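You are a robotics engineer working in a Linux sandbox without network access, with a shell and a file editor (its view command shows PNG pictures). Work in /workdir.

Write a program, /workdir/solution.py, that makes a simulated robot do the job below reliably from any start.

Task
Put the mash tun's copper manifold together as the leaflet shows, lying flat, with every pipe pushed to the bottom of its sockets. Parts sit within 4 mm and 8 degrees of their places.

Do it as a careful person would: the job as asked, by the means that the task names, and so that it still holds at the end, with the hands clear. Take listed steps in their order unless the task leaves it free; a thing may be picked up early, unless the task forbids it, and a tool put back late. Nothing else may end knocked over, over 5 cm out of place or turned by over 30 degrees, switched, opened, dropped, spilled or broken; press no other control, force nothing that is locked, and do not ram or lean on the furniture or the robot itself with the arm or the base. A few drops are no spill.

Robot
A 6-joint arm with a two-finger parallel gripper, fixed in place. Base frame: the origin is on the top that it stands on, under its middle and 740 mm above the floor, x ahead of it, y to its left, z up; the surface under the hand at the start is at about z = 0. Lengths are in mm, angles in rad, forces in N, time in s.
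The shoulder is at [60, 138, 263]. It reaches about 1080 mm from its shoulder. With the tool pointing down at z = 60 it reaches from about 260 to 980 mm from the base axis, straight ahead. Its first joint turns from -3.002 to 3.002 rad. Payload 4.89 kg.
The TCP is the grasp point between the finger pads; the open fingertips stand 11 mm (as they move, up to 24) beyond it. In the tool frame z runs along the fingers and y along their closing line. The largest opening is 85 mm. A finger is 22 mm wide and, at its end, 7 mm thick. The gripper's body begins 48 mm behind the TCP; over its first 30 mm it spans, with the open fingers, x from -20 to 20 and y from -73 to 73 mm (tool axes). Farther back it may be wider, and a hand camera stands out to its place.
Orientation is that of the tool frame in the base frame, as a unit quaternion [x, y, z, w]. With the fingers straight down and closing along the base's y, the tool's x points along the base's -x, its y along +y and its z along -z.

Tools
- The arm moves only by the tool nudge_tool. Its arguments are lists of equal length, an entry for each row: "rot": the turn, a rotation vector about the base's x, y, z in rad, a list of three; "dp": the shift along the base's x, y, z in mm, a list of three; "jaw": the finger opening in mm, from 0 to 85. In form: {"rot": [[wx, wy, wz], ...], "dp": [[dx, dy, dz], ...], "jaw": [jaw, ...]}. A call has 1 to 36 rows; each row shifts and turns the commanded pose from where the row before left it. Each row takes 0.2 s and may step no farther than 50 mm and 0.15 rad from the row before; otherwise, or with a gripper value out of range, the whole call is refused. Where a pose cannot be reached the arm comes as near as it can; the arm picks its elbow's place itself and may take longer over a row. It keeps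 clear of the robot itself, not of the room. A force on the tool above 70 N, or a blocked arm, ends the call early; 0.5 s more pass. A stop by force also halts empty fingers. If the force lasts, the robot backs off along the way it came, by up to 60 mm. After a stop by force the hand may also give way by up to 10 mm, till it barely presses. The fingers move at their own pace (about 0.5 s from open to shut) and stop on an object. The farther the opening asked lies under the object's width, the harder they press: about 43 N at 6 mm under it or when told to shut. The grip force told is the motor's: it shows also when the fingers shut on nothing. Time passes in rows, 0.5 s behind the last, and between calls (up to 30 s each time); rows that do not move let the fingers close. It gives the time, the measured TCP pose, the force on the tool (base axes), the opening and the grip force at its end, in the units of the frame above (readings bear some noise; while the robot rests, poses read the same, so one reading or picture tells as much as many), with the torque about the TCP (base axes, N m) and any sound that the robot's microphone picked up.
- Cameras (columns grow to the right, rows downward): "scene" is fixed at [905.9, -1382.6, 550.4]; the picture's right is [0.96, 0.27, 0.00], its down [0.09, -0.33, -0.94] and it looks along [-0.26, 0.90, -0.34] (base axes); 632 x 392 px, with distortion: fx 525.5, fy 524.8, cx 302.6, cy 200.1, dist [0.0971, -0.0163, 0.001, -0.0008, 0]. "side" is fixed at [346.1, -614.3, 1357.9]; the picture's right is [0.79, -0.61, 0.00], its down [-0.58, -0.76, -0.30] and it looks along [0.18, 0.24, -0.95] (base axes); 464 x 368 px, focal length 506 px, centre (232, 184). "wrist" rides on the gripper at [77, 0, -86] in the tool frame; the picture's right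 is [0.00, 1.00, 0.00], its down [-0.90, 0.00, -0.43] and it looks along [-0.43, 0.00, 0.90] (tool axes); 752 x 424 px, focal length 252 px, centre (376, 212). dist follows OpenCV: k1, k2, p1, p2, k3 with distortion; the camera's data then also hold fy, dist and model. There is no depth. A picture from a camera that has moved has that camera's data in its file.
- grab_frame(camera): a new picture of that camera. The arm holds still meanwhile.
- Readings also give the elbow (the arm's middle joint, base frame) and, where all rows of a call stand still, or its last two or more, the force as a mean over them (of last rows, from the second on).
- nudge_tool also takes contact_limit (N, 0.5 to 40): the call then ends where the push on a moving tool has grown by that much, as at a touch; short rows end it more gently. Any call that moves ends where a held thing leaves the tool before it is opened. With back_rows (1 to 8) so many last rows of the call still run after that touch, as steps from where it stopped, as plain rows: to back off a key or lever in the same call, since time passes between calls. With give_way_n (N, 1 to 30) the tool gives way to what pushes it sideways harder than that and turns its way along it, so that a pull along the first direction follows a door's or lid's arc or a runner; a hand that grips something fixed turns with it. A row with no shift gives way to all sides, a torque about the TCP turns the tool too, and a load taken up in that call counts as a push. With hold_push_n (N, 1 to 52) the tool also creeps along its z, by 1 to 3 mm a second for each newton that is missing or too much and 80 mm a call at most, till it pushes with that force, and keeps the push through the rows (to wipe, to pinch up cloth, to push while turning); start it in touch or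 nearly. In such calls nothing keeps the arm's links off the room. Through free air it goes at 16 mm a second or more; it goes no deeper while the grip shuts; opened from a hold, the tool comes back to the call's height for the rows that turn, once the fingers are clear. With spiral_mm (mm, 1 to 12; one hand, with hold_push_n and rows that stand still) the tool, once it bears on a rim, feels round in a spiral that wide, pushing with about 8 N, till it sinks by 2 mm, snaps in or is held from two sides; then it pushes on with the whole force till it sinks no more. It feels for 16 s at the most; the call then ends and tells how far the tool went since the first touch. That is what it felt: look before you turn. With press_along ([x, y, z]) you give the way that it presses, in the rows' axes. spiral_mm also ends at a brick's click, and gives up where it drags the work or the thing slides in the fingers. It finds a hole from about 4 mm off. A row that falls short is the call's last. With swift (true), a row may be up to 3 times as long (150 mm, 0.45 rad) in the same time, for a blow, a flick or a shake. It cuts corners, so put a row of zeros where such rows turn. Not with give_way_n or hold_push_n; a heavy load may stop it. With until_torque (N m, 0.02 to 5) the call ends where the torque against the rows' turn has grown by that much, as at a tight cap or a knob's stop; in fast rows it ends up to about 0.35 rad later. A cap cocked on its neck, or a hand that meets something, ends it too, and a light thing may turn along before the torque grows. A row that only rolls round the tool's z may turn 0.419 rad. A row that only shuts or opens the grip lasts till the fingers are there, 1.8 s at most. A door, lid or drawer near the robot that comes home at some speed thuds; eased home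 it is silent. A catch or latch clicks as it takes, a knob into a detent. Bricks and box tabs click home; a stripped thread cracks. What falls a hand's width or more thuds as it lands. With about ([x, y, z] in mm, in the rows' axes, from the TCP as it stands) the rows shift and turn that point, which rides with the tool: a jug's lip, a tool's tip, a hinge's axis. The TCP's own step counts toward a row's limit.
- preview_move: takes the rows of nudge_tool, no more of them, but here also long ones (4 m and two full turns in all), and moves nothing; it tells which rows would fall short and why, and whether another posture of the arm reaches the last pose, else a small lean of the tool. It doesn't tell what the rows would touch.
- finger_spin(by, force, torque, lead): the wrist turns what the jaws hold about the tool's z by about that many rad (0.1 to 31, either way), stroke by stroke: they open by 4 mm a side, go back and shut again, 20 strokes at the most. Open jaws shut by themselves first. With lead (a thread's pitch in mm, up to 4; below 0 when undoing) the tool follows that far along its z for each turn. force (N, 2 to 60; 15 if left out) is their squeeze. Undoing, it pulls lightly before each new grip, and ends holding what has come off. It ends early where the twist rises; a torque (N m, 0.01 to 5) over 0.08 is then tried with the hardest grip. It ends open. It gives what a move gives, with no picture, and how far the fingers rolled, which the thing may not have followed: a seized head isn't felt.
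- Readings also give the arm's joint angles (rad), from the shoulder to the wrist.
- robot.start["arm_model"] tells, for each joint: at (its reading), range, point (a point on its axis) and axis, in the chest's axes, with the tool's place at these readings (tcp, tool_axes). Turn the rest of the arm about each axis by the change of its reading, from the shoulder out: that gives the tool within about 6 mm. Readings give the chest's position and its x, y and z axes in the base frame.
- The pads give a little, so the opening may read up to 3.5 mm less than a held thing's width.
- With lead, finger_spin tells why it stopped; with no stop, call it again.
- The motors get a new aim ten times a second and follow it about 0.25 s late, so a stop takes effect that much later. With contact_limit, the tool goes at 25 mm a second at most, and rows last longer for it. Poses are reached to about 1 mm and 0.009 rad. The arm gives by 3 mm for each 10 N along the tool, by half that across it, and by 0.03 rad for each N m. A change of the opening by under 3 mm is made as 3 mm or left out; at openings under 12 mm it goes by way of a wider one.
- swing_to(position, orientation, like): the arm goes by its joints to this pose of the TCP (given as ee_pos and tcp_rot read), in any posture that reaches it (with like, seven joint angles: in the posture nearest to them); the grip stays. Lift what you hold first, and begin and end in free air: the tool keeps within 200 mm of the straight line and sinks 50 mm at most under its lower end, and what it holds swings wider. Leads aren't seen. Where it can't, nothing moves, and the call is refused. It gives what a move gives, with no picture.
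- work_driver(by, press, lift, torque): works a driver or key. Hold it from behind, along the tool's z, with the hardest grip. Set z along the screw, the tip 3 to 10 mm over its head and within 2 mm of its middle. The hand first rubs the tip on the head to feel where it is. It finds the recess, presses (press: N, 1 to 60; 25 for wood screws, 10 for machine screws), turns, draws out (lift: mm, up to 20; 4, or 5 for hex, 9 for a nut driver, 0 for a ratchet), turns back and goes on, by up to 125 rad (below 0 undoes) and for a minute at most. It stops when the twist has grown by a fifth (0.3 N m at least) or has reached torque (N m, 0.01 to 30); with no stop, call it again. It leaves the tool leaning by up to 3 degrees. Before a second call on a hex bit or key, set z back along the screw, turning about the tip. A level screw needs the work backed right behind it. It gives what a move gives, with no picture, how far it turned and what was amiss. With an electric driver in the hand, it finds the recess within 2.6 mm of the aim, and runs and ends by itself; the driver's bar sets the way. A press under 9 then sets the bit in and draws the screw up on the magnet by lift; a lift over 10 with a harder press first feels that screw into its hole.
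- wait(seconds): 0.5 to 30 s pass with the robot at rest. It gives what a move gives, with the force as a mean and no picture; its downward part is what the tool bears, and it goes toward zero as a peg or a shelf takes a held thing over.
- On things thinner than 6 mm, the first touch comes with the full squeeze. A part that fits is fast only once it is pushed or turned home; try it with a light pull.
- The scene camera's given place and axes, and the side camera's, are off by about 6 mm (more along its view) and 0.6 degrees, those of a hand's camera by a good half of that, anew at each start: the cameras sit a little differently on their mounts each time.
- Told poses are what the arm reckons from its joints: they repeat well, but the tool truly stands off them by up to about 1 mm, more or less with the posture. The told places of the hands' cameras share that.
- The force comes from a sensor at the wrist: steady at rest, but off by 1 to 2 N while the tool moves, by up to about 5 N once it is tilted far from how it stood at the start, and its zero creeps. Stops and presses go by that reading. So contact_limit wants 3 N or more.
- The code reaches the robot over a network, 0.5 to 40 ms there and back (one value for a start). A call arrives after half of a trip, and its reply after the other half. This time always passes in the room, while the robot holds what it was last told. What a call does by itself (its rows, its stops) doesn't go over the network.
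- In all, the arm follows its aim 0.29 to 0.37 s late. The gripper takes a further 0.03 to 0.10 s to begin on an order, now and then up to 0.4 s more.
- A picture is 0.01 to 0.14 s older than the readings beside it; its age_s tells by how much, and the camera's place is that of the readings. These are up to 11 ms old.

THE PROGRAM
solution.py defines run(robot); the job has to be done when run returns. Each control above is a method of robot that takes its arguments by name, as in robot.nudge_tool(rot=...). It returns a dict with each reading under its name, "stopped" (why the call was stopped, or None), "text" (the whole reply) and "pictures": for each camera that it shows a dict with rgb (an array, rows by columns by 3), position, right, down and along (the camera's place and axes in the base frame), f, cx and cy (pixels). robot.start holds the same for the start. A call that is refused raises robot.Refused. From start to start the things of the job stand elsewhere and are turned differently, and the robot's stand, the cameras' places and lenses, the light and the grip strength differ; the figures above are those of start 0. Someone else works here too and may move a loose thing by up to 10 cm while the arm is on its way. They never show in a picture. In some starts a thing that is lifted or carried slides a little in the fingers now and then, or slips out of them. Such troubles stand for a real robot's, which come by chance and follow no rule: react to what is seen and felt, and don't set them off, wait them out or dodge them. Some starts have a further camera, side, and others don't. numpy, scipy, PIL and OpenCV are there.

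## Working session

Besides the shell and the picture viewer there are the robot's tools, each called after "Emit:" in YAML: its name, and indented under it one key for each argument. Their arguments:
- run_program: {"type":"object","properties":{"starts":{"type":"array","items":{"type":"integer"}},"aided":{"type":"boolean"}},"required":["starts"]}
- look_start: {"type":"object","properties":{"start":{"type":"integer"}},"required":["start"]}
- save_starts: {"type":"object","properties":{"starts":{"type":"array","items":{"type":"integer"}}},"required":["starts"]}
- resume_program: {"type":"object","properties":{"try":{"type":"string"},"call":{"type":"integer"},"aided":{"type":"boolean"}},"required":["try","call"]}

Start 0 reads:
time: 0.0
ee_pos: [442.9, 134.7, 289.5]
tcp_rot: [0.0, 1.0, 0.0, 0.0]
contact_force: [0.0, 0.0, 0.0]
torque: [0.0, 0.0, 0.0]
grip_width: 85.2
finger_force: 0.0
joint angles: [0.002, -0.188, 0.0, 2.149, 1.962, 1.571, 0.002]
elbow: [-18.7, 6.9, 681.1]
chest position: [-0.0, 0.1, 263.0]
chest axes: [[1.0, 0.0002, 0.0], [-0.0002, 1.0, 0.0], [0.0, 0.0, 1.0]]
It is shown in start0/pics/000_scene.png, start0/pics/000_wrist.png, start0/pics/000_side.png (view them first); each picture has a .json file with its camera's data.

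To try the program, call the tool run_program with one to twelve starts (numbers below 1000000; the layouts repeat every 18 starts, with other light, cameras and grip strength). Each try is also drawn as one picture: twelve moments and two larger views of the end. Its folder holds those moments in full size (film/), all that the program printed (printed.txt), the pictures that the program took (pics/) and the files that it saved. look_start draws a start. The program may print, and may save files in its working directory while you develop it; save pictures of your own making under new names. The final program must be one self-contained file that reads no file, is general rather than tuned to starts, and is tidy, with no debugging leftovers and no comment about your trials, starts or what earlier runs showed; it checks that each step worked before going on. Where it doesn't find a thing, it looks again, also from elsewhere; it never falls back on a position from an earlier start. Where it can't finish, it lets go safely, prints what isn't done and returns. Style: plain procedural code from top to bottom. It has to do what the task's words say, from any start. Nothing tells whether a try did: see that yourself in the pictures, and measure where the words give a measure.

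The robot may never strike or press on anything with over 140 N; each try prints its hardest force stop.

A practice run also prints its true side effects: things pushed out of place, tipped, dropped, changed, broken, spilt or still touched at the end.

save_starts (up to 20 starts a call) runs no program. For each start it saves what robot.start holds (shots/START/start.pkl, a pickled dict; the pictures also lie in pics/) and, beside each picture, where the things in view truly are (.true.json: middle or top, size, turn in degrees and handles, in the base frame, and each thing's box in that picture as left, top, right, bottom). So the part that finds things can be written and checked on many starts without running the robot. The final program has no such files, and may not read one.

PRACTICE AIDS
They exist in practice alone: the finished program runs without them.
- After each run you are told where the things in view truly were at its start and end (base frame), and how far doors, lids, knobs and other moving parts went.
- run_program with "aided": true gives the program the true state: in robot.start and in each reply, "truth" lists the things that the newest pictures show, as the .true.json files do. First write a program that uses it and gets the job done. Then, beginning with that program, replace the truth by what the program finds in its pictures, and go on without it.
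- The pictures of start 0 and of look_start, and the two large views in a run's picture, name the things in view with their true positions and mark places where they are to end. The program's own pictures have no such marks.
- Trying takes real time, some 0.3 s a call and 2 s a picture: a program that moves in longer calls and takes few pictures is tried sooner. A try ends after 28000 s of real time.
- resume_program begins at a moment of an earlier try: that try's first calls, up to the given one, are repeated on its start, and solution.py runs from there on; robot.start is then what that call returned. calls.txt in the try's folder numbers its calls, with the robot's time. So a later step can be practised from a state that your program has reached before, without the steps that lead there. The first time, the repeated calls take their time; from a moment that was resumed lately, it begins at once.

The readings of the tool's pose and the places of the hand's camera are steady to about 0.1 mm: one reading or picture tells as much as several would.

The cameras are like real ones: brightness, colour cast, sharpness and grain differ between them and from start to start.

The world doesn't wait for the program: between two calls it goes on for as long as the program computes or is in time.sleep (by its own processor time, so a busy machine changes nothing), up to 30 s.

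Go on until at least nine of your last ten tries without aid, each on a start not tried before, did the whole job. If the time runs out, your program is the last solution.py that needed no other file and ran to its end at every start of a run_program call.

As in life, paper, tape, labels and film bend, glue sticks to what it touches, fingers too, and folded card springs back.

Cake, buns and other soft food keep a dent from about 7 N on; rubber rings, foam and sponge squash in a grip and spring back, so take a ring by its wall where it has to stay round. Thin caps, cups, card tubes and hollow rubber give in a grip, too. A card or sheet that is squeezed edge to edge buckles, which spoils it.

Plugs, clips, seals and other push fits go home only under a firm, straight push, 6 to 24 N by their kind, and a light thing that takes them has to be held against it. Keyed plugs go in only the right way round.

```bash
cd /workdir; ls -laR . | head -50; cat start0/pics/*.json; nproc; free -g; python3 -c "import numpy, scipy, cv2, sys; print(sys.version, numpy.__version__, scipy.__version__, cv2.__version__)"
```

```text
.:
total 16
drwxr-xr-x  4 agent agent 4096 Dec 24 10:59 .
drwxr-xr-x 22 root  root  4096 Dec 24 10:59 ..
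drwxr-xr-x  2 agent agent 4096 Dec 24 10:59 pics
drwxr-xr-x  3 agent agent 4096 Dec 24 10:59 start0

./pics:
total 8
drwxr-xr-x 2 agent agent 4096 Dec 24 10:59 .
drwxr-xr-x 4 agent agent 4096 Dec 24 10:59 ..

./start0:
total 12
drwxr-xr-x 3 agent agent 4096 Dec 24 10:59 .
drwxr-xr-x 4 agent agent 4096 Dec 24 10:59 ..
drwxr-xr-x 2 agent agent 4096 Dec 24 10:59 pics

./start0/pics:
total 1036
drwxr-xr-x 2 agent agent   4096 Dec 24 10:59 .
drwxr-xr-x 3 agent agent   4096 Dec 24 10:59 ..
-rw-r--r-- 1 agent agent    272 Jan  1  1970 000_scene.json
-rw-r--r-- 1 agent agent 356336 Jan  1  1970 000_scene.png
-rw-r--r-- 1 agent agent    196 Jan  1  1970 000_side.json
-rw-r--r-- 1 agent agent 273069 Jan  1  1970 000_side.png
-rw-r--r-- 1 agent agent    193 Jan  1  1970 000_wrist.json
-rw-r--r-- 1 agent agent 409174 Jan  1  1970 000_wrist.png
{"position": [905.9, -1382.6, 550.4], "right": [0.9621, 0.2728, 0.0], "down": [0.0931, -0.3282, -0.94], "along": [-0.2565, 0.9044, -0.3411], "f": 525.5, "cx": 302.6, "cy": 200.1, "fy": 524.8, "dist": [0.0971, -0.0163, 0.001, -0.0008, 0], "model": "radial", "age_s": 0.041}{"position": [346.1, -614.3, 1357.9], "right": [0.7949, -0.6067, 0.0], "down": [-0.5778, -0.7571, -0.3049], "along": [0.185, 0.2424, -0.9524], "f": 505.5, "cx": 232.0, "cy": 184.0, "age_s": 0.018}{"position": [366.4, 134.7, 375.7], "right": [-0.0008, 1.0, -0.0013], "down": [0.9025, 0.0013, 0.4308], "along": [0.4308, -0.0008, -0.9025], "f": 252.2, "cx": 376.0, "cy": 212.0, "age_s": 0.03}2
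               total        used        free      shared  buff/cache   available
Mem:               3           0           3           0           0           3
Swap:              0           0           0
3.13.15 (main, Aug  5 2026, 12:25:43) [GCC 15.3.0] 2.3.5 1.16.1 4.12.0
```

View /workdir/start0/pics/000_scene.png

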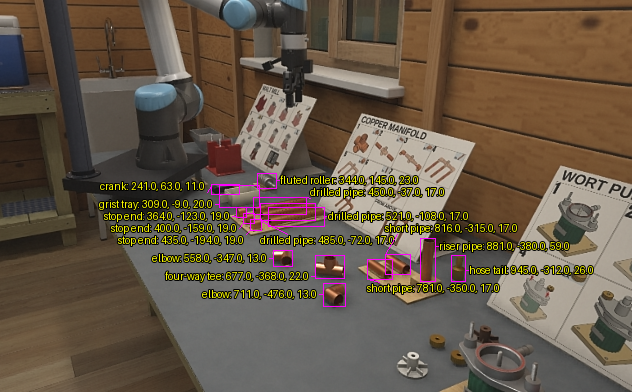

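View /workdir/start0/pics/000_wrist.png

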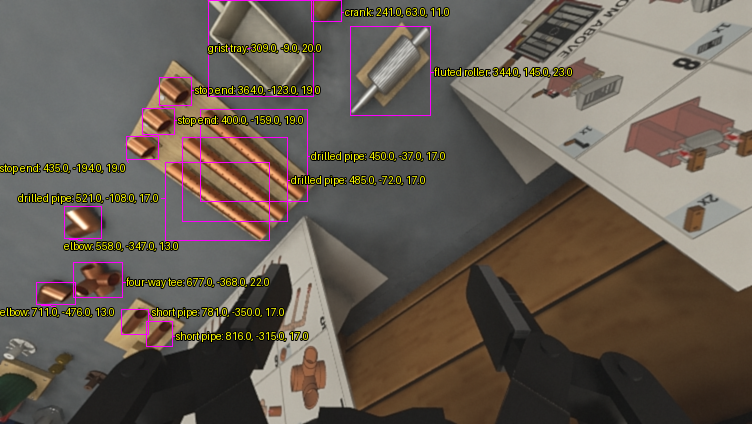

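View /workdir/start0/pics/000_side.png

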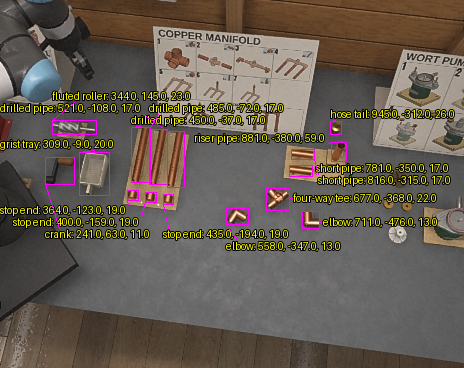

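Emit:
save_starts:
  starts: [0,1,2,3,4,5,6,7,8,9,10,11,12,13,14,15,16,17]

```text
shots/0: start.pkl, pics/000_scene.true.json, pics/000_wrist.true.json, pics/000_side.true.json
shots/1: start.pkl, pics/000_scene.true.json, pics/000_wrist.true.json, pics/000_side.true.json
shots/2: start.pkl, pics/000_scene.true.json, pics/000_wrist.true.json, pics/000_side.true.json
shots/3: start.pkl, pics/000_scene.true.json, pics/000_wrist.true.json, pics/000_side.true.json
shots/4: start.pkl, pics/000_scene.true.json, pics/000_wrist.true.json, pics/000_side.true.json
shots/5: start.pkl, pics/000_scene.true.json, pics/000_wrist.true.json, pics/000_side.true.json
shots/6: start.pkl, pics/000_scene.true.json, pics/000_wrist.true.json, pics/000_side.true.json
shots/7: start.pkl, pics/000_scene.true.json, pics/000_wrist.true.json, pics/000_side.true.json
shots/8: start.pkl, pics/000_scene.true.json, pics/000_wrist.true.json, pics/000_side.true.json
shots/9: start.pkl, pics/000_scene.true.json, pics/000_wrist.true.json, pics/000_side.true.json
shots/10: start.pkl, pics/000_scene.true.json, pics/000_wrist.true.json, pics/000_side.true.json
shots/11: start.pkl, pics/000_scene.true.json, pics/000_wrist.true.json, pics/000_side.true.json
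shots/12: start.pkl, pics/000_scene.true.json, pics/000_wrist.true.json, pics/000_side.true.json
shots/13: start.pkl, pics/000_scene.true.json, pics/000_wrist.true.json, pics/000_side.true.json
shots/14: start.pkl, pics/000_scene.true.json, pics/000_wrist.true.json, pics/000_side.true.json
shots/15: start.pkl, pics/000_scene.true.json, pics/000_wrist.true.json, pics/000_side.true.json
shots/16: start.pkl, pics/000_scene.true.json, pics/000_wrist.true.json, pics/000_side.true.json
shots/17: start.pkl, pics/000_scene.true.json, pics/000_wrist.true.json, pics/000_side.true.json
```

```bash
cd /workdir; ls -la shots/0 shots/0/pics; cat shots/0/pics/000_side.true.json; echo; python3 -c "
import pickle
s=pickle.load(open('shots/0/start.pkl','rb'))
for k,v in s.items():
    if k!='pictures': print(k, v)
for k,v in s['pictures'].items():
    print(k,{a:(b if a!='rgb' else b.shape) for a,b in v.items()})
"; for i in $(seq 0 17); do ls shots/$i/pics | tr '\n' ' '; echo; done
```

```text
shots/0:
total 2176
drwxr-xr-x  3 agent agent    4096 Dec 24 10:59 .
drwxr-xr-x 20 agent agent    4096 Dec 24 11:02 ..
drwxr-xr-x  2 agent agent    4096 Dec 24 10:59 pics
-rw-r--r--  1 agent agent 2215196 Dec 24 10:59 start.pkl

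shots/0/pics:
total 1032
drwxr-xr-x 2 agent agent   4096 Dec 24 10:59 .
drwxr-xr-x 3 agent agent   4096 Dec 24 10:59 ..
-rw-r--r-- 1 agent agent    272 Jan  1  1970 000_scene.json
-rw-r--r-- 1 agent agent 349008 Jan  1  1970 000_scene.png
-rw-r--r-- 1 agent agent   2679 Jan  1  1970 000_scene.true.json
-rw-r--r-- 1 agent agent    196 Jan  1  1970 000_side.json
-rw-r--r-- 1 agent agent 263813 Jan  1  1970 000_side.png
-rw-r--r-- 1 agent agent   2674 Jan  1  1970 000_side.true.json
-rw-r--r-- 1 agent agent    193 Jan  1  1970 000_wrist.json
-rw-r--r-- 1 agent agent 404231 Jan  1  1970 000_wrist.png
-rw-r--r-- 1 agent agent   2609 Jan  1  1970 000_wrist.true.json
{"time_s": 0.0, "things": [{"name": "four-way tee", "centre": [677.0, -368.0, 22.0], "size": [60.0, 43.0, 43.0], "yaw": -180.0, "tilt": 0, "foot_top_z": [0.0, 43.0], "box": [266, 188, 289, 210]}, {"name": "drilled pipe", "centre": [450.0, -37.0, 17.0], "size": [22.0, 22.0, 160.0], "yaw": -45.0, "tilt": 90, "foot_top_z": [5.0, 29.0], "box": [131, 127, 150, 182]}, {"name": "stop end", "centre": [364.0, -123.0, 19.0], "size": [26.0, 26.0, 20.0], "yaw": -45.0, "tilt": 90, "foot_top_z": [6.0, 32.0], "box": [127, 190, 138, 200]}, {"name": "drilled pipe", "centre": [485.0, -72.0, 17.0], "size": [22.0, 22.0, 160.0], "yaw": -45.0, "tilt": 90, "foot_top_z": [5.0, 29.0], "box": [149, 129, 167, 184]}, {"name": "stop end", "centre": [400.0, -159.0, 19.0], "size": [26.0, 26.0, 20.0], "yaw": -45.0, "tilt": 90, "foot_top_z": [6.0, 32.0], "box": [145, 192, 156, 202]}, {"name": "drilled pipe", "centre": [521.0, -108.0, 17.0], "size": [22.0, 22.0, 160.0], "yaw": -45.0, "tilt": 90, "foot_top_z": [5.0, 29.0], "box": [167, 131, 184, 187]}, {"name": "stop end", "centre": [435.0, -194.0, 19.0], "size": [26.0, 26.0, 20.0], "yaw": -45.0, "tilt":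 90, "foot_top_z": [6.0, 32.0], "box": [163, 194, 173, 204]}, {"name": "short pipe", "centre": [781.0, -350.0, 17.0], "size": [22.0, 22.0, 60.0], "yaw": 45.0, "tilt": 90, "foot_top_z": [5.0, 29.0], "box": [289, 165, 312, 176]}, {"name": "elbow", "centre": [558.0, -347.0, 13.0], "size": [43.0, 43.0, 26.0], "yaw": -70.0, "tilt": 0, "foot_top_z": [0.0, 26.0], "box": [226, 208, 248, 224]}, {"name": "short pipe", "centre": [816.0, -315.0, 17.0], "size": [22.0, 22.0, 60.0], "yaw": 45.0, "tilt": 90, "foot_top_z": [5.0, 29.0], "box": [291, 149, 314, 159]}, {"name": "elbow", "centre": [711.0, -476.0, 13.0], "size": [43.0, 43.0, 26.0], "yaw": 51.0, "tilt": 0, "foot_top_z": [0.0, 26.0], "box": [302, 211, 319, 228]}, {"name": "riser pipe", "centre": [881.0, -380.0, 59.0], "size": [22.0, 22.0, 105.0], "yaw": -45.0, "tilt": 0, "foot_top_z": [6.0, 111.0], "box": [331, 142, 346, 161]}, {"name": "hose tail", "centre": [945.0, -312.0, 26.0], "size": [26.0, 26.0, 52.0], "yaw": 83.0, "tilt": 0, "foot_top_z": [0.0, 52.0], "box": [330, 121, 341, 134]}, {"name": "fluted roller", "centre": [344.0, 145.0, 23.0], "size": [34.0, 34.0, 126.0], "yaw": -135.0, "tilt": 90, "foot_top_z": [5.0, 41.0], "box": [52, 120, 96, 134]}, {"name": "grist tray", "centre": [309.0, -9.0, 20.0], "size": [59.0, 115.0, 40.0], "yaw": -45.0, "tilt": 0, "foot_top_z": [0.0, 40.0], "box": [79, 152, 109, 195]}, {"name": "crank", "centre": [241.0, 63.0, 11.0], "size": [82.0, 22.0, 63.0], "yaw": 45.0, "tilt": 90, "foot_top_z": [0.0, 22.0], "box": [45, 157, 74, 184]}]}
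stopped None
text time: 0.0
ee_pos: [442.9, 134.7, 289.5]
tcp_rot: [0.0, 1.0, 0.0, 0.0]
contact_force: [0.0, 0.0, 0.0]
torque: [0.0, 0.0, 0.0]
grip_width: 85.2
finger_force: 0.0
joint angles: [0.002, -0.188, 0.0, 2.149, 1.962, 1.571, 0.002]
elbow: [-18.7, 6.9, 681.1]
chest position: [-0.0, 0.1, 263.0]
chest axes: [[1.0, 0.0002, 0.0], [-0.0002, 1.0, 0.0], [0.0, 0.0, 1.0]]
time 0.0
ee_pos [442.9, 134.7, 289.5]
tcp_rot [0.0, 1.0, 0.0, 0.0]
contact_force [0.0, 0.0, 0.0]
torque [0.0, 0.0, 0.0]
grip_width 85.2
finger_force 0.0
joint angles [0.002, -0.188, 0.0, 2.149, 1.962, 1.571, 0.002]
elbow [-18.7, 6.9, 681.1]
chest position [-0.0, 0.1, 263.0]
chest axes [[1.0, 0.0002, 0.0], [-0.0002, 1.0, 0.0], [0.0, 0.0, 1.0]]
arm_model {'at': [0.00192, -0.18797, 0.0, 2.1492, 1.96105, 1.57097, 0.00244], 'range': [[-2.96706, 2.96706], [-1.65806, 1.95477], [0.0, 0.0], [0.03491, 2.86234], [-1.15192, 4.76475], [-2.96706, 2.96706], [-3.05433, 3.05433]], 'point': [[60.0, 0.0, 0.0], [59.7, 138.0, 0.0], [59.7, 138.0, 0.0], [-19.4, 6.9, 417.6], [343.1, 7.5, 268.4], [342.9, 134.5, 268.4], [442.8, 134.7, 168.3]], 'axis': [[0.0, 0.0, 1.0], [-0.0018, 1.0, 0.0], [0.0, 0.0, 0.0], [-0.0018, 1.0, 0.0], [0.0018, -1.0, 0.0], [-1.0, -0.0018, 0.0002], [-0.0002, -0.0002, -1.0]], 'slides': [False, False, False, False, False, False, False], 'tcp': [442.8, 134.7, 26.3], 'tool_axes': [[-1.0, 0.0005, 0.0002], [0.0005, 1.0, -0.0002], [-0.0002, -0.0002, -1.0]]}
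scene {'position': array([  905.9, -1382.6,   550.4]), 'right': array([0.9621, 0.2728, 0.    ]), 'down': array([ 0.0931, -0.3282, -0.94  ]), 'along': array([-0.2565,  0.9044, -0.3411]), 'f': 525.5, 'cx': 302.6, 'cy': 200.1, 'fy': 524.8, 'dist': array([ 0.0971, -0.0163,  0.001 , -0.0008,  0.    ]), 'model': 'radial', 'age_s': 0.041, 'rgb': (392, 632, 3)}
wrist {'position': array([366.4, 134.7, 375.7]), 'right': array([-8.0e-04,  1.0e+00, -1.3e-03]), 'down': array([0.9025, 0.0013, 0.4308]), 'along': array([ 4.308e-01, -8.000e-04, -9.025e-01]), 'f': 252.2, 'cx': 376.0, 'cy': 212.0, 'age_s': 0.03, 'rgb': (424, 752, 3)}
side {'position': array([ 346.1, -614.3, 1357.9]), 'right': array([ 0.7949, -0.6067,  0.    ]), 'down': array([-0.5778, -0.7571, -0.3049]), 'along': array([ 0.185 ,  0.2424, -0.9524]), 'f': 505.5, 'cx': 232.0, 'cy': 184.0, 'age_s': 0.018, 'rgb': (368, 464, 3)}
000_scene.json 000_scene.png 000_scene.true.json 000_side.json 000_side.png 000_side.true.json 000_wrist.json 000_wrist.png 000_wrist.true.json 
000_scene.json 000_scene.png 000_scene.true.json 000_side.json 000_side.png 000_side.true.json 000_wrist.json 000_wrist.png 000_wrist.true.json 
000_scene.json 000_scene.png 000_scene.true.json 000_side.json 000_side.png 000_side.true.json 000_wrist.json 000_wrist.png 000_wrist.true.json 
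000_scene.json 000_scene.png 000_scene.true.json 000_side.json 000_side.png 000_side.true.json 000_wrist.json 000_wrist.png 000_wrist.true.json 
000_scene.json 000_scene.png 000_scene.true.json 000_side.json 000_side.png 000_side.true.json 000_wrist.json 000_wrist.png 000_wrist.true.json 
000_scene.json 000_scene.png 000_scene.true.json 000_side.json 000_side.png 000_side.true.json 000_wrist.json 000_wrist.png 000_wrist.true.json 
000_scene.json 000_scene.png 000_scene.true.json 000_side.json 000_side.png 000_side.true.json 000_wrist.json 000_wrist.png 000_wrist.true.json 
000_scene.json 000_scene.png 000_scene.true.json 000_side.json 000_side.png 000_side.true.json 000_wrist.json 000_wrist.png 000_wrist.true.json 
000_scene.json 000_scene.png 000_scene.true.json 000_side.json 000_side.png 000_side.true.json 000_wrist.json 000_wrist.png 000_wrist.true.json 
000_scene.json 000_scene.png 000_scene.true.json 000_side.json 000_side.png 000_side.true.json 000_wrist.json 000_wrist.png 000_wrist.true.json 
000_scene.json 000_scene.png 000_scene.true.json 000_side.json 000_side.png 000_side.true.json 000_wrist.json 000_wrist.png 000_wrist.true.json 
000_scene.json 000_scene.png 000_scene.true.json 000_side.json 000_side.png 000_side.true.json 000_wrist.json 000_wrist.png 000_wrist.true.json 
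000_scene.json 000_scene.png 000_scene.true.json 000_side.json 000_side.png 000_side.true.json 000_wrist.json 000_wrist.png 000_wrist.true.json 
000_scene.json 000_scene.png 000_scene.true.json 000_side.json 000_side.png 000_side.true.json 000_wrist.json 000_wrist.png 000_wrist.true.json 
000_scene.json 000_scene.png 000_scene.true.json 000_side.json 000_side.png 000_side.true.json 000_wrist.json 000_wrist.png 000_wrist.true.json 
000_scene.json 000_scene.png 000_scene.true.json 000_side.json 000_side.png 000_side.true.json 000_wrist.json 000_wrist.png 000_wrist.true.json 
000_scene.json 000_scene.png 000_scene.true.json 000_side.json 000_side.png 000_side.true.json 000_wrist.json 000_wrist.png 000_wrist.true.json 
000_scene.json 000_scene.png 000_scene.true.json 000_side.json 000_side.png 000_side.true.json 000_wrist.json 000_wrist.png 000_wrist.true.json 
```

```bash
cd /workdir; mkdir -p tmp; python3 -c "
import cv2, numpy as np
for cam,(w,h),n in (('side',(464,368),3),('scene',(632,392),3)):
  for part in (0,1):
    ims=[]
    for i in range(part*9,part*9+9):
        im=cv2.imread(f'shots/{i}/pics/000_{cam}.png')
        print(cam,i,im.shape)
        im=cv2.resize(im,(w,h))
        cv2.putText(im,str(i),(5,25),0,0.9,(0,255,255),2)
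        ims.append(im)
    cv2.imwrite(f'tmp/{cam}{part}.png',np.vstack([np.hstack(ims[r*3:r*3+3]) for r in range(3)]))
im=cv2.imread('shots/0/pics/000_side.png')
cv2.imwrite('tmp/a.png',cv2.resize(im[10:250,110:370],None,fx=5,fy=5,interpolation=cv2.INTER_CUBIC))
"
```

```text
side 0 (368, 464, 3)
side 1 (368, 464, 3)
side 2 (368, 464, 3)
side 3 (368, 464, 3)
side 4 (368, 464, 3)
side 5 (368, 464, 3)
side 6 (368, 464, 3)
side 7 (368, 464, 3)
side 8 (368, 464, 3)
side 9 (368, 464, 3)
side 10 (368, 464, 3)
side 11 (368, 464, 3)
side 12 (368, 464, 3)
side 13 (368, 464, 3)
side 14 (368, 464, 3)
side 15 (368, 464, 3)
side 16 (368, 464, 3)
side 17 (368, 464, 3)
scene 0 (392, 632, 3)
scene 1 (392, 632, 3)
scene 2 (392, 632, 3)
scene 3 (392, 632, 3)
scene 4 (392, 632, 3)
scene 5 (392, 632, 3)
scene 6 (392, 632, 3)
scene 7 (392, 632, 3)
scene 8 (392, 632, 3)
scene 9 (392, 632, 3)
scene 10 (392, 632, 3)
scene 11 (392, 632, 3)
scene 12 (392, 632, 3)
scene 13 (392, 632, 3)
scene 14 (392, 632, 3)
scene 15 (392, 632, 3)
scene 16 (392, 632, 3)
scene 17 (392, 632, 3)
```

View /workdir/tmp/side0.png

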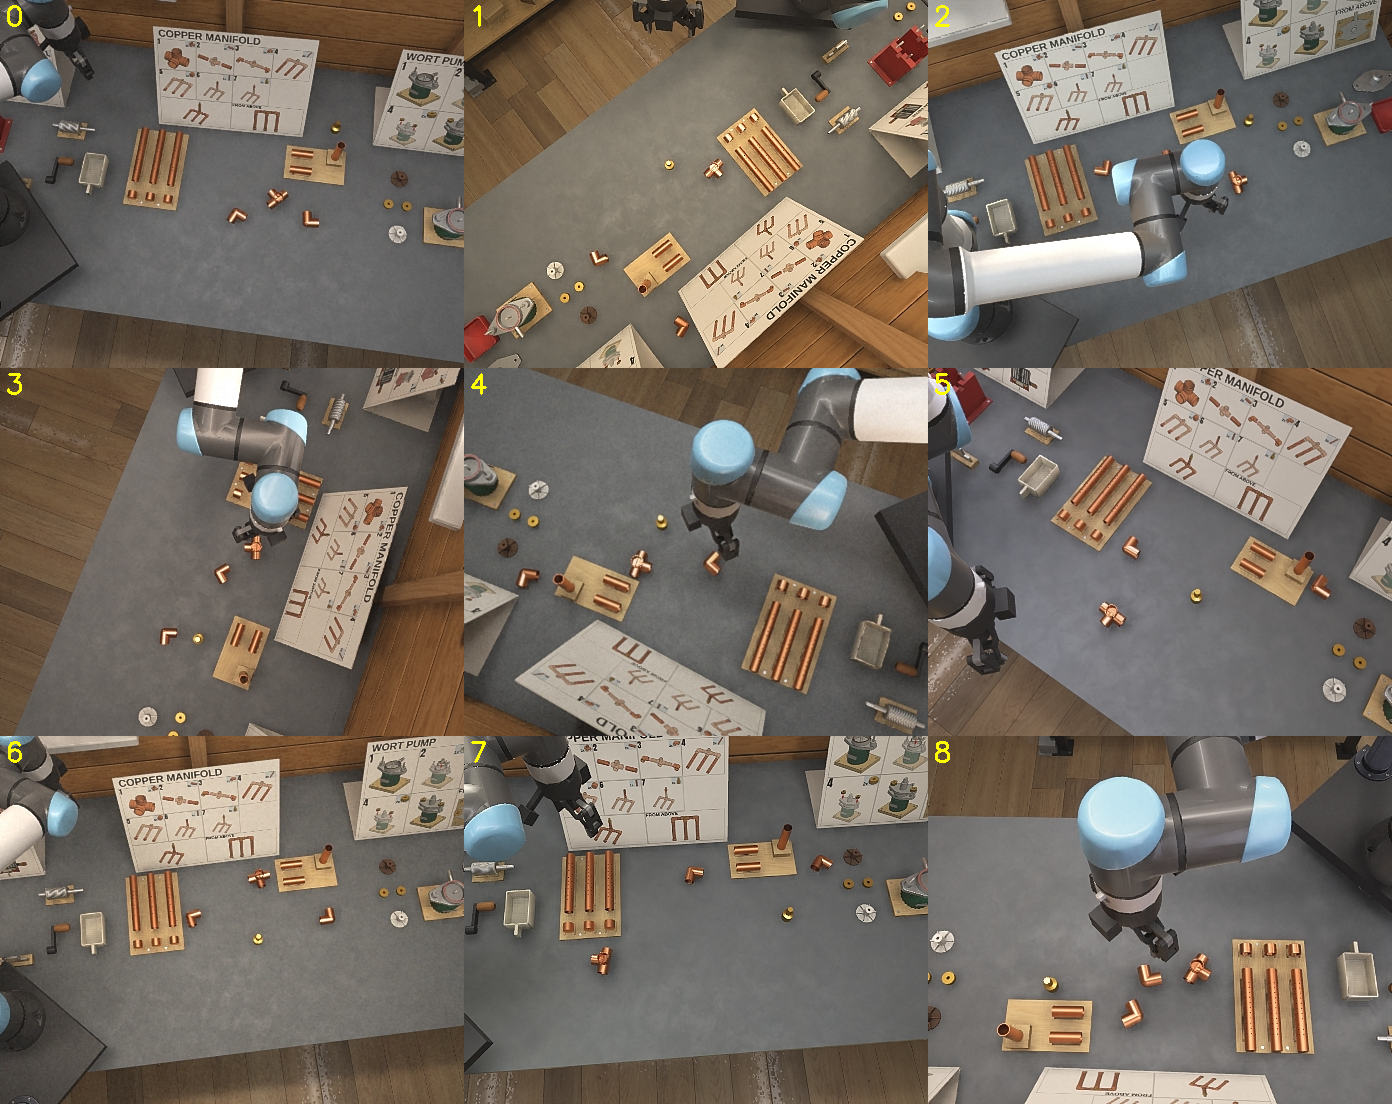

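View /workdir/tmp/scene0.png

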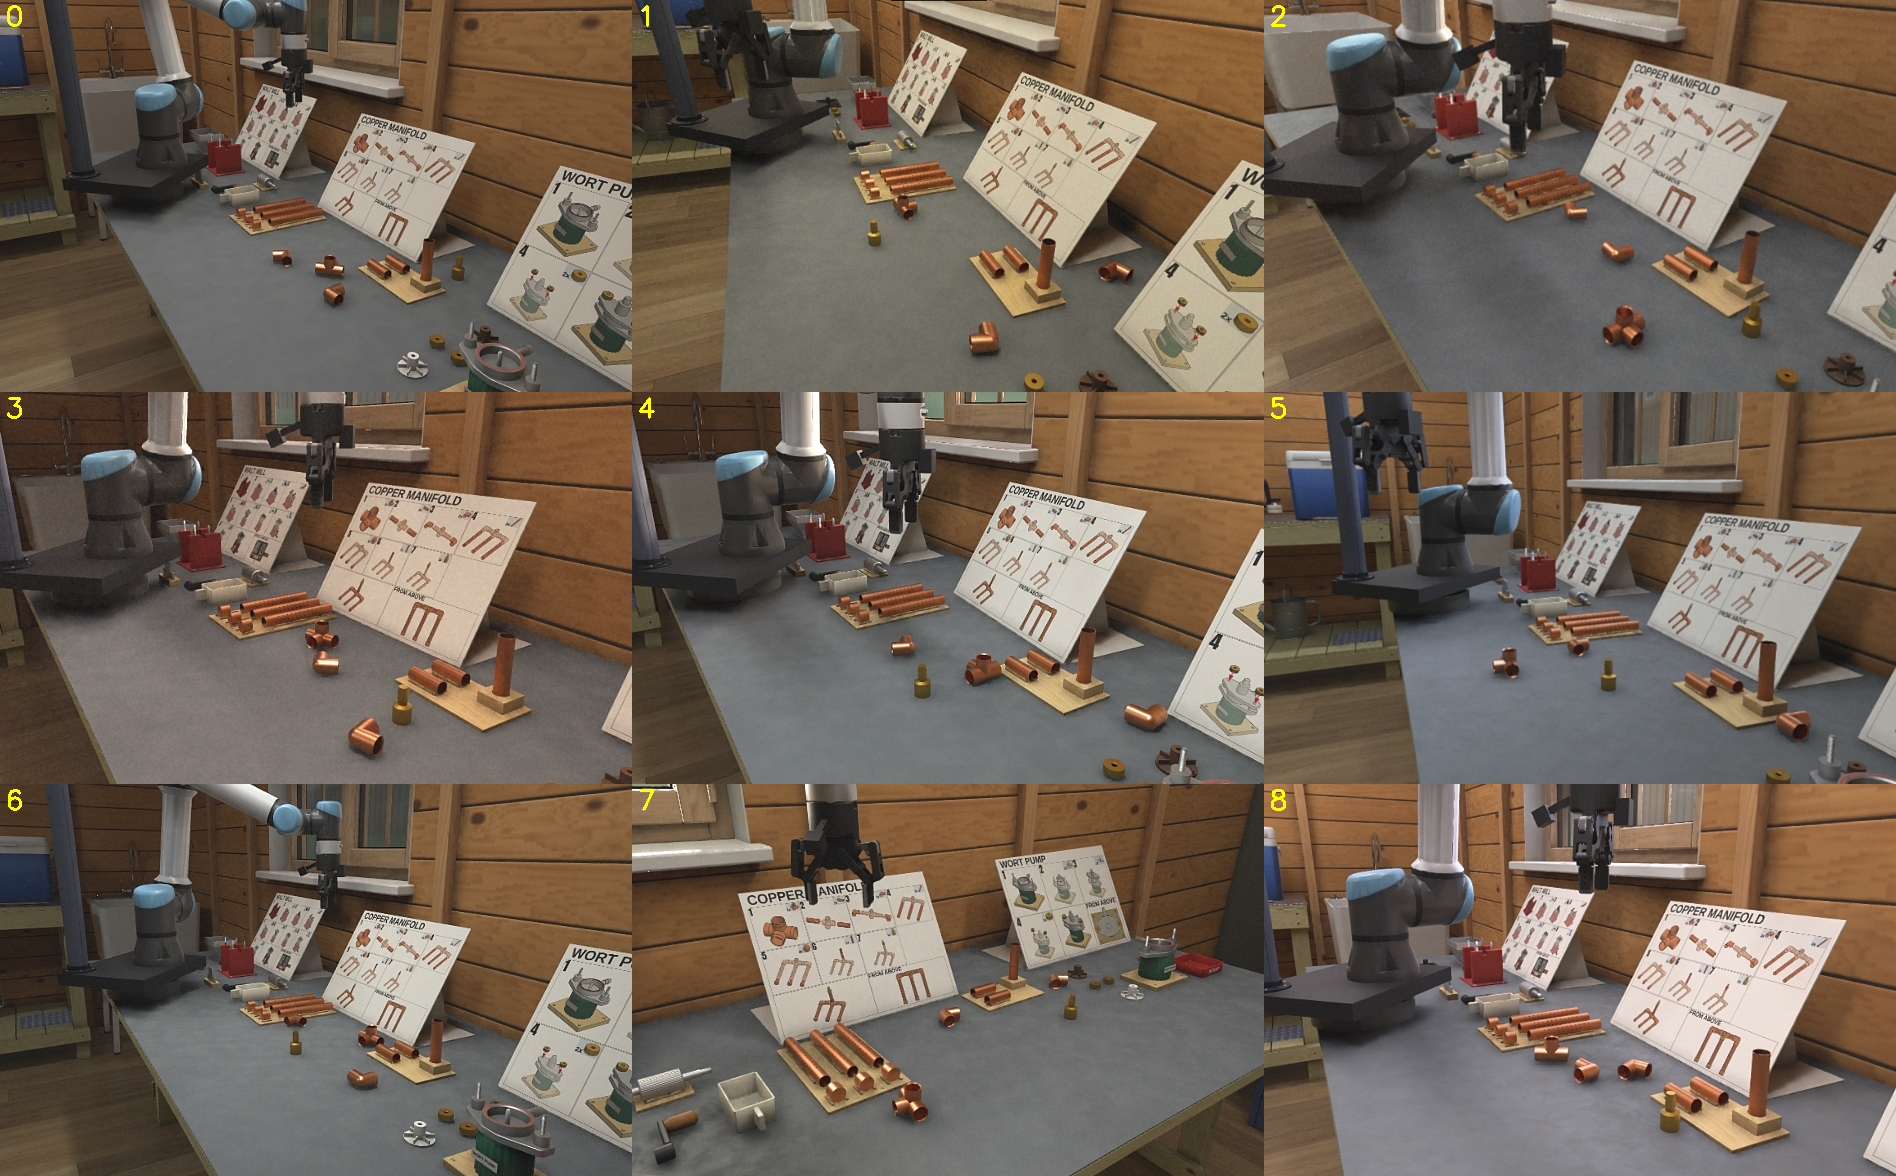

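View /workdir/tmp/a.png

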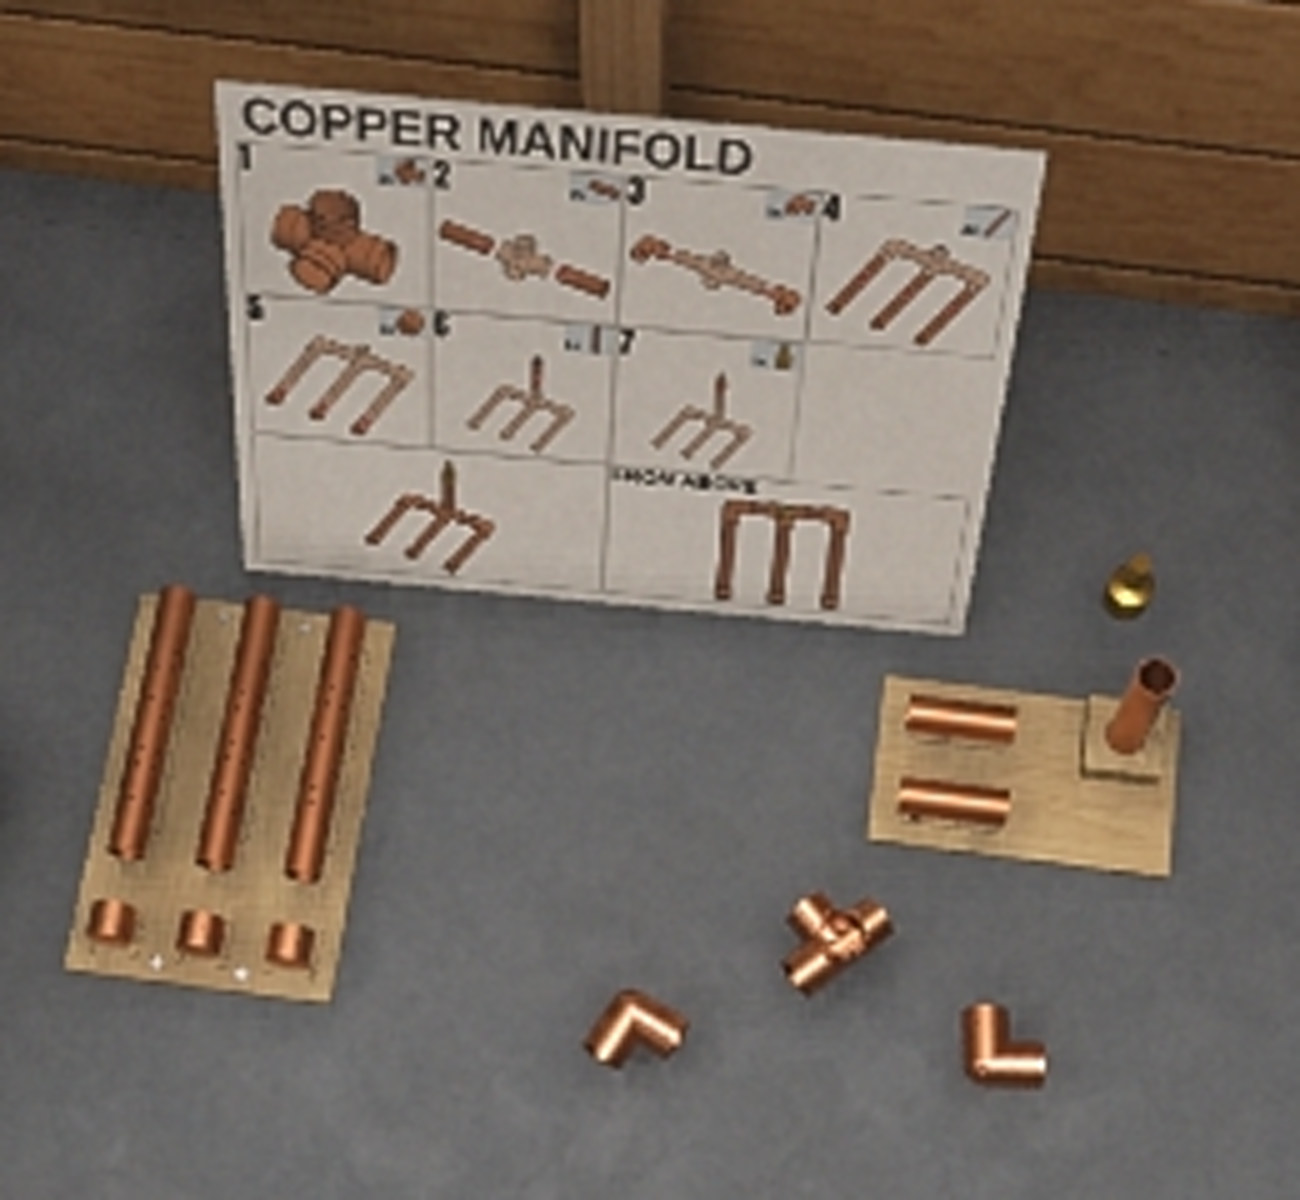

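View /workdir/tmp/side1.png

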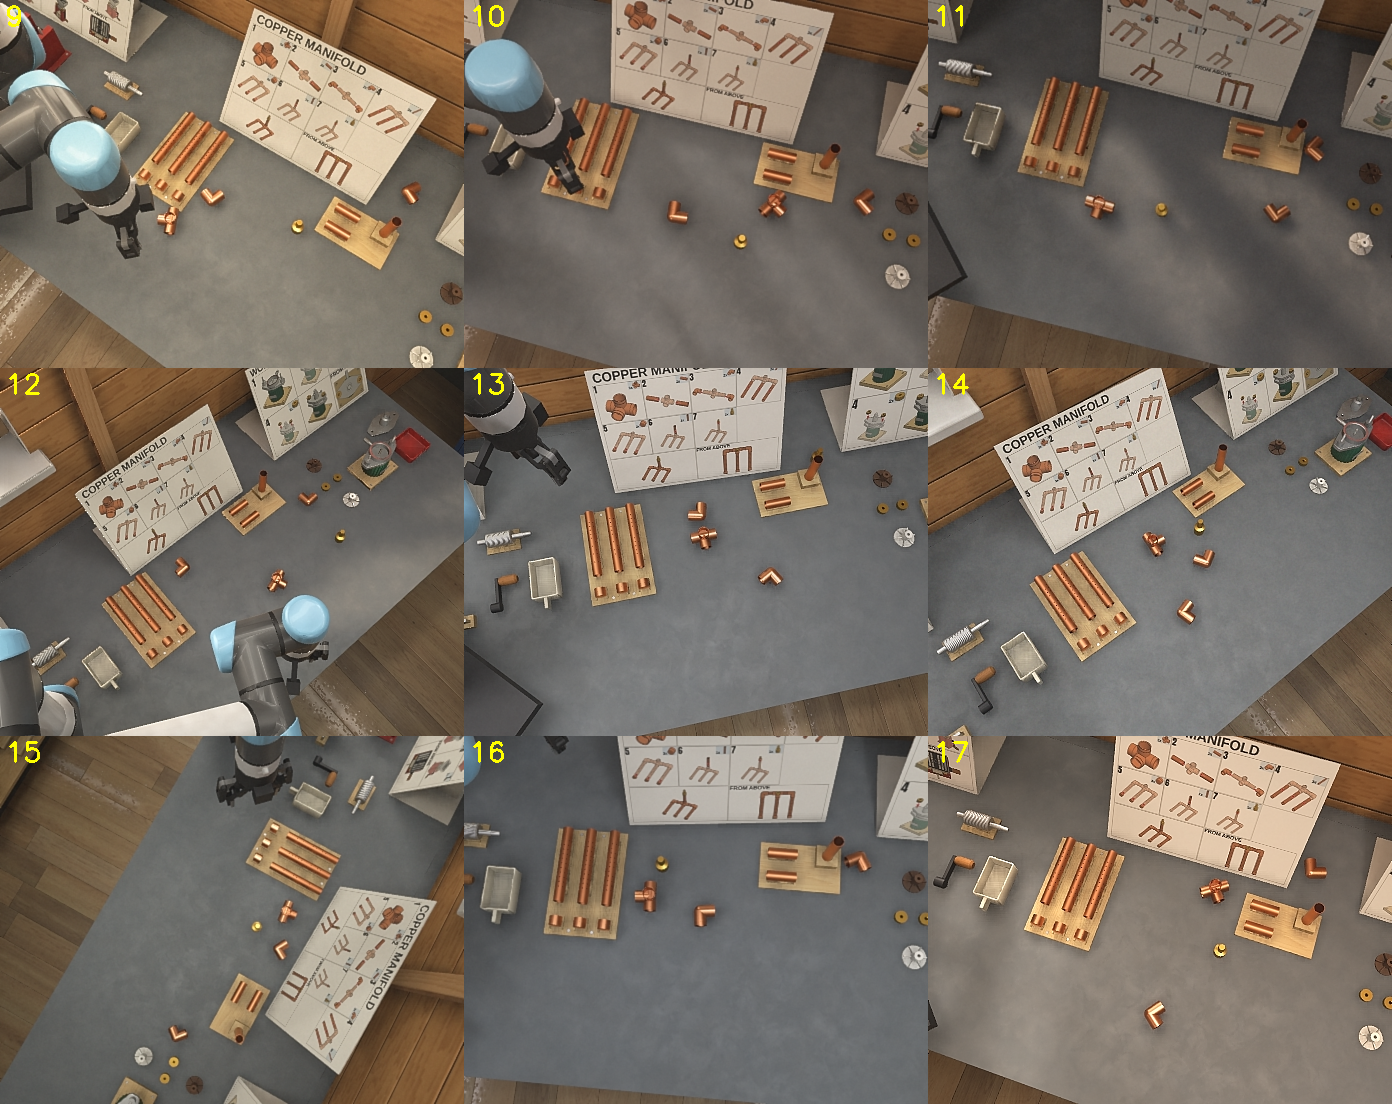

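```bash
cd /workdir; python3 -c "
import json,pickle
for i in range(18):
    T={}
    for c in ('side','scene','wrist'):
        for t in json.load(open(f'shots/{i}/pics/000_{c}.true.json'))['things']:
            T[(t['name'],tuple(t['centre']))]=t
    s=pickle.load(open(f'shots/{i}/start.pkl','rb'))
    print('---',i,s['ee_pos'],s['tcp_rot'],s['joint angles'], s['chest position'], 'f',[round(p['f']) for p in s['pictures'].values()])
    out=''
    for n in ('four-way tee','elbow','hose tail','riser pipe','short pipe','drilled pipe'):
        out+=n[:5]+':'+' '.join('(%d,%d,%d|%d,%d)'%(*t['centre'],t['yaw'],t['tilt']) for t in T.values() if t['name']==n)+'  '
    print(out)
"
```

```text
--- 0 [442.9, 134.7, 289.5] [0.0, 1.0, 0.0, 0.0] [0.002, -0.188, 0.0, 2.149, 1.962, 1.571, 0.002] [-0.0, 0.1, 263.0] f [526, 252, 506]
four-:(677,-368,22|-180,0)  elbow:(558,-347,13|-70,0) (711,-476,13|51,0)  hose :(945,-312,26|83,0)  riser:(881,-380,59|-45,0)  short:(781,-350,17|45,90) (816,-315,17|45,90)  drill:(450,-37,17|-45,90) (485,-72,17|-45,90) (521,-108,17|-45,90)  
--- 1 [351.1, -369.3, 305.5] [-0.001, 1.0, 0.0, 0.0] [-1.192, -0.037, 0.0, 1.972, 1.937, 1.571, -1.194] [0.0, -0.2, 263.1] f [455, 252, 348]
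four-:(607,-222,22|142,0)  elbow:(1059,-273,13|-26,0) (898,-528,13|-150,0)  hose :(606,-359,26|-10,0)  riser:(952,-380,59|-45,0)  short:(852,-350,17|45,90) (887,-315,17|45,90)  drill:(521,-37,17|-45,90) (556,-72,17|-45,90) (591,-108,17|-45,90)  
--- 2 [505.9, -344.8, 277.9] [0.0, 1.0, 0.0, 0.0] [-0.899, 0.211, 0.0, 1.777, 1.988, 1.571, -0.899] [0.1, -0.0, 263.1] f [526, 252, 506]
four-:(669,-424,22|45,0)  elbow:(533,-70,13|109,0) (635,-211,13|129,0)  hose :(846,-374,26|-113,0)  riser:(846,-274,59|-45,0)  short:(746,-244,17|45,90) (781,-209,17|45,90)  drill:(415,69,17|-45,90) (450,34,17|-45,90) (485,-1,17|-45,90)  
--- 3 [585.6, -198.0, 269.7] [0.0, 1.0, 0.0, 0.0] [-0.6, 0.215, 0.0, 1.794, 2.009, 1.571, -0.602] [-0.2, 0.1, 262.8] f [526, 252, 506]
four-:(587,-218,22|-27,0)  elbow:(708,-519,13|63,0) (618,-320,13|96,0)  hose :(748,-449,26|-153,0)  riser:(881,-380,59|-45,0)  short:(781,-350,17|45,90) (816,-315,17|45,90)  drill:(450,-37,17|-45,90) (485,-72,17|-45,90) (521,-108,17|-45,90)  
--- 4 [530.2, -275.5, 253.3] [0.0, 1.0, 0.0, 0.0] [-0.778, 0.195, 0.0, 1.866, 2.061, 1.571, -0.778] [0.1, 0.1, 263.1] f [526, 252, 447]
four-:(678,-332,22|-132,0)  elbow:(523,-270,13|-156,0) (930,-410,13|146,0)  hose :(596,-409,26|73,0)  riser:(846,-345,59|-45,0)  short:(746,-315,17|45,90) (781,-280,17|45,90)  drill:(415,-2,17|-45,90) (450,-37,17|-45,90) (485,-72,17|-45,90)  
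--- 5 [316.1, -440.1, 336.7] [0.0, 1.0, 0.0, 0.0] [-1.311, 0.035, 0.0, 1.817, 1.852, 1.571, -1.311] [0.1, 0.1, 263.1] f [526, 252, 465]
four-:(470,-362,22|-50,0)  elbow:(960,-393,13|41,0) (549,-205,13|46,0)  hose :(671,-356,26|158,0)  riser:(916,-345,59|-45,0)  short:(816,-315,17|45,90) (852,-280,17|45,90)  drill:(485,-1,17|-45,90) (521,-37,17|-45,90) (556,-72,17|-45,90)  
--- 6 [534.1, 222.6, 274.2] [0.0, 1.0, -0.001, 0.0] [0.182, 0.124, 0.0, 1.89, 2.014, 1.573, 0.182] [-0.0, -0.1, 263.1] f [526, 252, 506]
four-:(760,-235,22|-35,0)  elbow:(555,-159,13|-35,0) (789,-452,13|137,0)  hose :(616,-339,26|54,0)  riser:(916,-345,59|-45,0)  short:(816,-315,17|45,90) (852,-280,17|45,90)  drill:(485,-2,17|-45,90) (521,-37,17|-45,90) (556,-72,17|-45,90)  
--- 7 [581.0, -97.4, 293.7] [0.001, 1.0, 0.0, 0.0] [-0.442, 0.119, 0.0, 1.843, 1.96, 1.571, -0.44] [0.2, -0.1, 263.0] f [526, 252, 443]
four-:(430,-241,22|-146,0)  elbow:(984,-488,13|-84,0) (746,-259,13|-60,0)  hose :(811,-506,26|-78,0)  riser:(952,-380,59|-45,0)  short:(852,-350,17|45,90) (887,-315,17|45,90)  drill:(521,-37,17|-45,90) (556,-72,17|-45,90) (591,-108,17|-45,90)  
--- 8 [594.8, -189.2, 321.0] [0.0, 1.0, 0.0, 0.0] [-0.578, 0.182, 0.0, 1.695, 1.876, 1.571, -0.579] [0.0, 0.1, 263.0] f [526, 252, 480]
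four-:(500,-123,22|-166,0)  elbow:(658,-155,13|-18,0) (580,-185,13|-122,0)  hose :(736,-310,26|117,0)  riser:(846,-274,59|-45,0)  short:(746,-244,17|45,90) (781,-209,17|45,90)  drill:(415,69,17|-45,90) (450,34,17|-45,90) (485,-1,17|-45,90)  
--- 9 [394.2, -355.8, 250.0] [-0.001, 1.0, -0.001, 0.0] [-1.094, 0.068, 0.0, 2.023, 2.094, 1.571, -1.096] [-0.2, 0.0, 263.1] f [526, 252, 455]
four-:(438,-283,22|-109,0)  elbow:(1018,-332,13|14,0) (551,-245,13|116,0)  hose :(729,-360,26|27,0)  riser:(916,-416,59|-45,0)  short:(816,-386,17|45,90) (852,-350,17|45,90)  drill:(485,-72,17|-45,90) (521,-108,17|-45,90) (556,-143,17|-45,90)  
--- 10 [445.7, -237.5, 247.6] [0.0, 1.0, 0.0, 0.0] [-0.853, -0.012, 0.0, 2.114, 2.101, 1.571, -0.853] [-0.0, -0.1, 262.9] f [526, 252, 506]
four-:(777,-439,22|13,0)  elbow:(592,-349,13|52,0) (946,-527,13|6,0)  hose :(674,-467,26|36,0)  riser:(916,-416,59|-45,0)  short:(816,-386,17|45,90) (852,-350,17|45,90)  drill:(485,-72,17|-45,90) (521,-108,17|-45,90) (556,-143,17|-45,90)  
--- 11 [515.1, 226.0, 279.2] [0.0, 1.0, 0.0, 0.001] [0.194, 0.082, 0.0, 1.925, 2.007, 1.571, 0.194] [0.0, -0.2, 263.1] f [526, 252, 506]
four-:(440,-220,22|-49,0)  elbow:(761,-429,13|92,0) (915,-359,13|14,0)  hose :(553,-295,26|-177,0)  riser:(881,-310,59|-45,0)  short:(781,-280,17|45,90) (816,-244,17|45,90)  drill:(450,34,17|-45,90) (485,-2,17|-45,90) (521,-37,17|-45,90)  
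--- 12 [371.1, -421.8, 270.7] [0.0, 1.0, 0.0, 0.0] [-1.194, 0.127, 0.0, 1.897, 2.025, 1.571, -1.196] [-0.3, -0.0, 263.1] f [526, 252, 506]
four-:(628,-409,22|-25,0)  elbow:(651,-133,13|139,0) (901,-484,13|48,0)  hose :(780,-579,26|86,0)  riser:(916,-345,59|-45,0)  short:(816,-315,17|45,90) (852,-280,17|45,90)  drill:(485,-1,17|-45,90) (521,-37,17|-45,90) (556,-72,17|-45,90)  
--- 13 [502.4, -41.2, 347.8] [-0.002, 1.0, 0.0, 0.0] [-0.4, -0.134, 0.0, 1.948, 1.815, 1.571, -0.401] [0.1, 0.0, 263.0] f [526, 252, 431]
four-:(640,-287,22|-44,0)  elbow:(647,-467,13|-107,0) (690,-235,13|121,0)  hose :(979,-405,26|-102,0)  riser:(916,-416,59|-45,0)  short:(816,-386,17|45,90) (852,-350,17|45,90)  drill:(485,-72,17|-45,90) (521,-108,17|-45,90) (556,-143,17|-45,90)  
--- 14 [439.3, 147.2, 341.9] [0.0, 1.0, 0.0, 0.0] [0.035, -0.229, 0.0, 2.039, 1.81, 1.571, 0.035] [0.1, -0.1, 263.0] f [526, 252, 460]
four-:(677,-280,22|39,0)  elbow:(651,-403,13|76,0) (510,-378,13|-29,0)  hose :(732,-383,26|59,0)  riser:(916,-416,59|-45,0)  short:(816,-386,17|45,90) (852,-351,17|45,90)  drill:(485,-72,17|-45,90) (521,-108,17|-45,90) (556,-143,17|-45,90)  
--- 15 [407.2, -242.4, 314.3] [-0.001, 1.0, 0.0, 0.0] [-0.932, -0.164, 0.0, 2.061, 1.897, 1.571, -0.932] [0.1, 0.2, 263.1] f [526, 252, 374]
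four-:(644,-191,22|142,0)  elbow:(877,-578,13|-174,0) (738,-239,13|105,0)  hose :(657,-287,26|-123,0)  riser:(916,-416,59|-45,0)  short:(816,-386,17|45,90) (852,-350,17|45,90)  drill:(485,-72,17|-45,90) (521,-108,17|-45,90) (556,-143,17|-45,90)  
--- 16 [597.9, 8.3, 309.0] [0.0, 1.0, 0.0, -0.001] [-0.236, 0.124, 0.0, 1.794, 1.916, 1.571, -0.237] [0.0, 0.0, 263.0] f [526, 252, 506]
four-:(574,-237,22|-131,0)  elbow:(641,-345,13|-38,0) (961,-466,13|-108,0)  hose :(643,-205,26|-11,0)  riser:(916,-416,59|-45,0)  short:(816,-386,17|45,90) (852,-350,17|45,90)  drill:(485,-72,17|-45,90) (521,-108,17|-45,90) (556,-143,17|-45,90)  
--- 17 [505.8, 264.1, 312.0] [0.0, 1.0, 0.0, 0.0] [0.274, 0.075, 0.0, 1.841, 1.915, 1.571, 0.272] [0.2, 0.1, 263.0] f [526, 252, 506]
four-:(774,-201,22|-9,0)  elbow:(996,-250,13|63,0) (539,-380,13|7,0)  hose :(720,-321,26|155,0)  riser:(916,-345,59|-45,0)  short:(816,-315,17|45,90) (852,-280,17|45,90)  drill:(485,-2,17|-45,90) (521,-37,17|-45,90) (556,-72,17|-45,90)  
```

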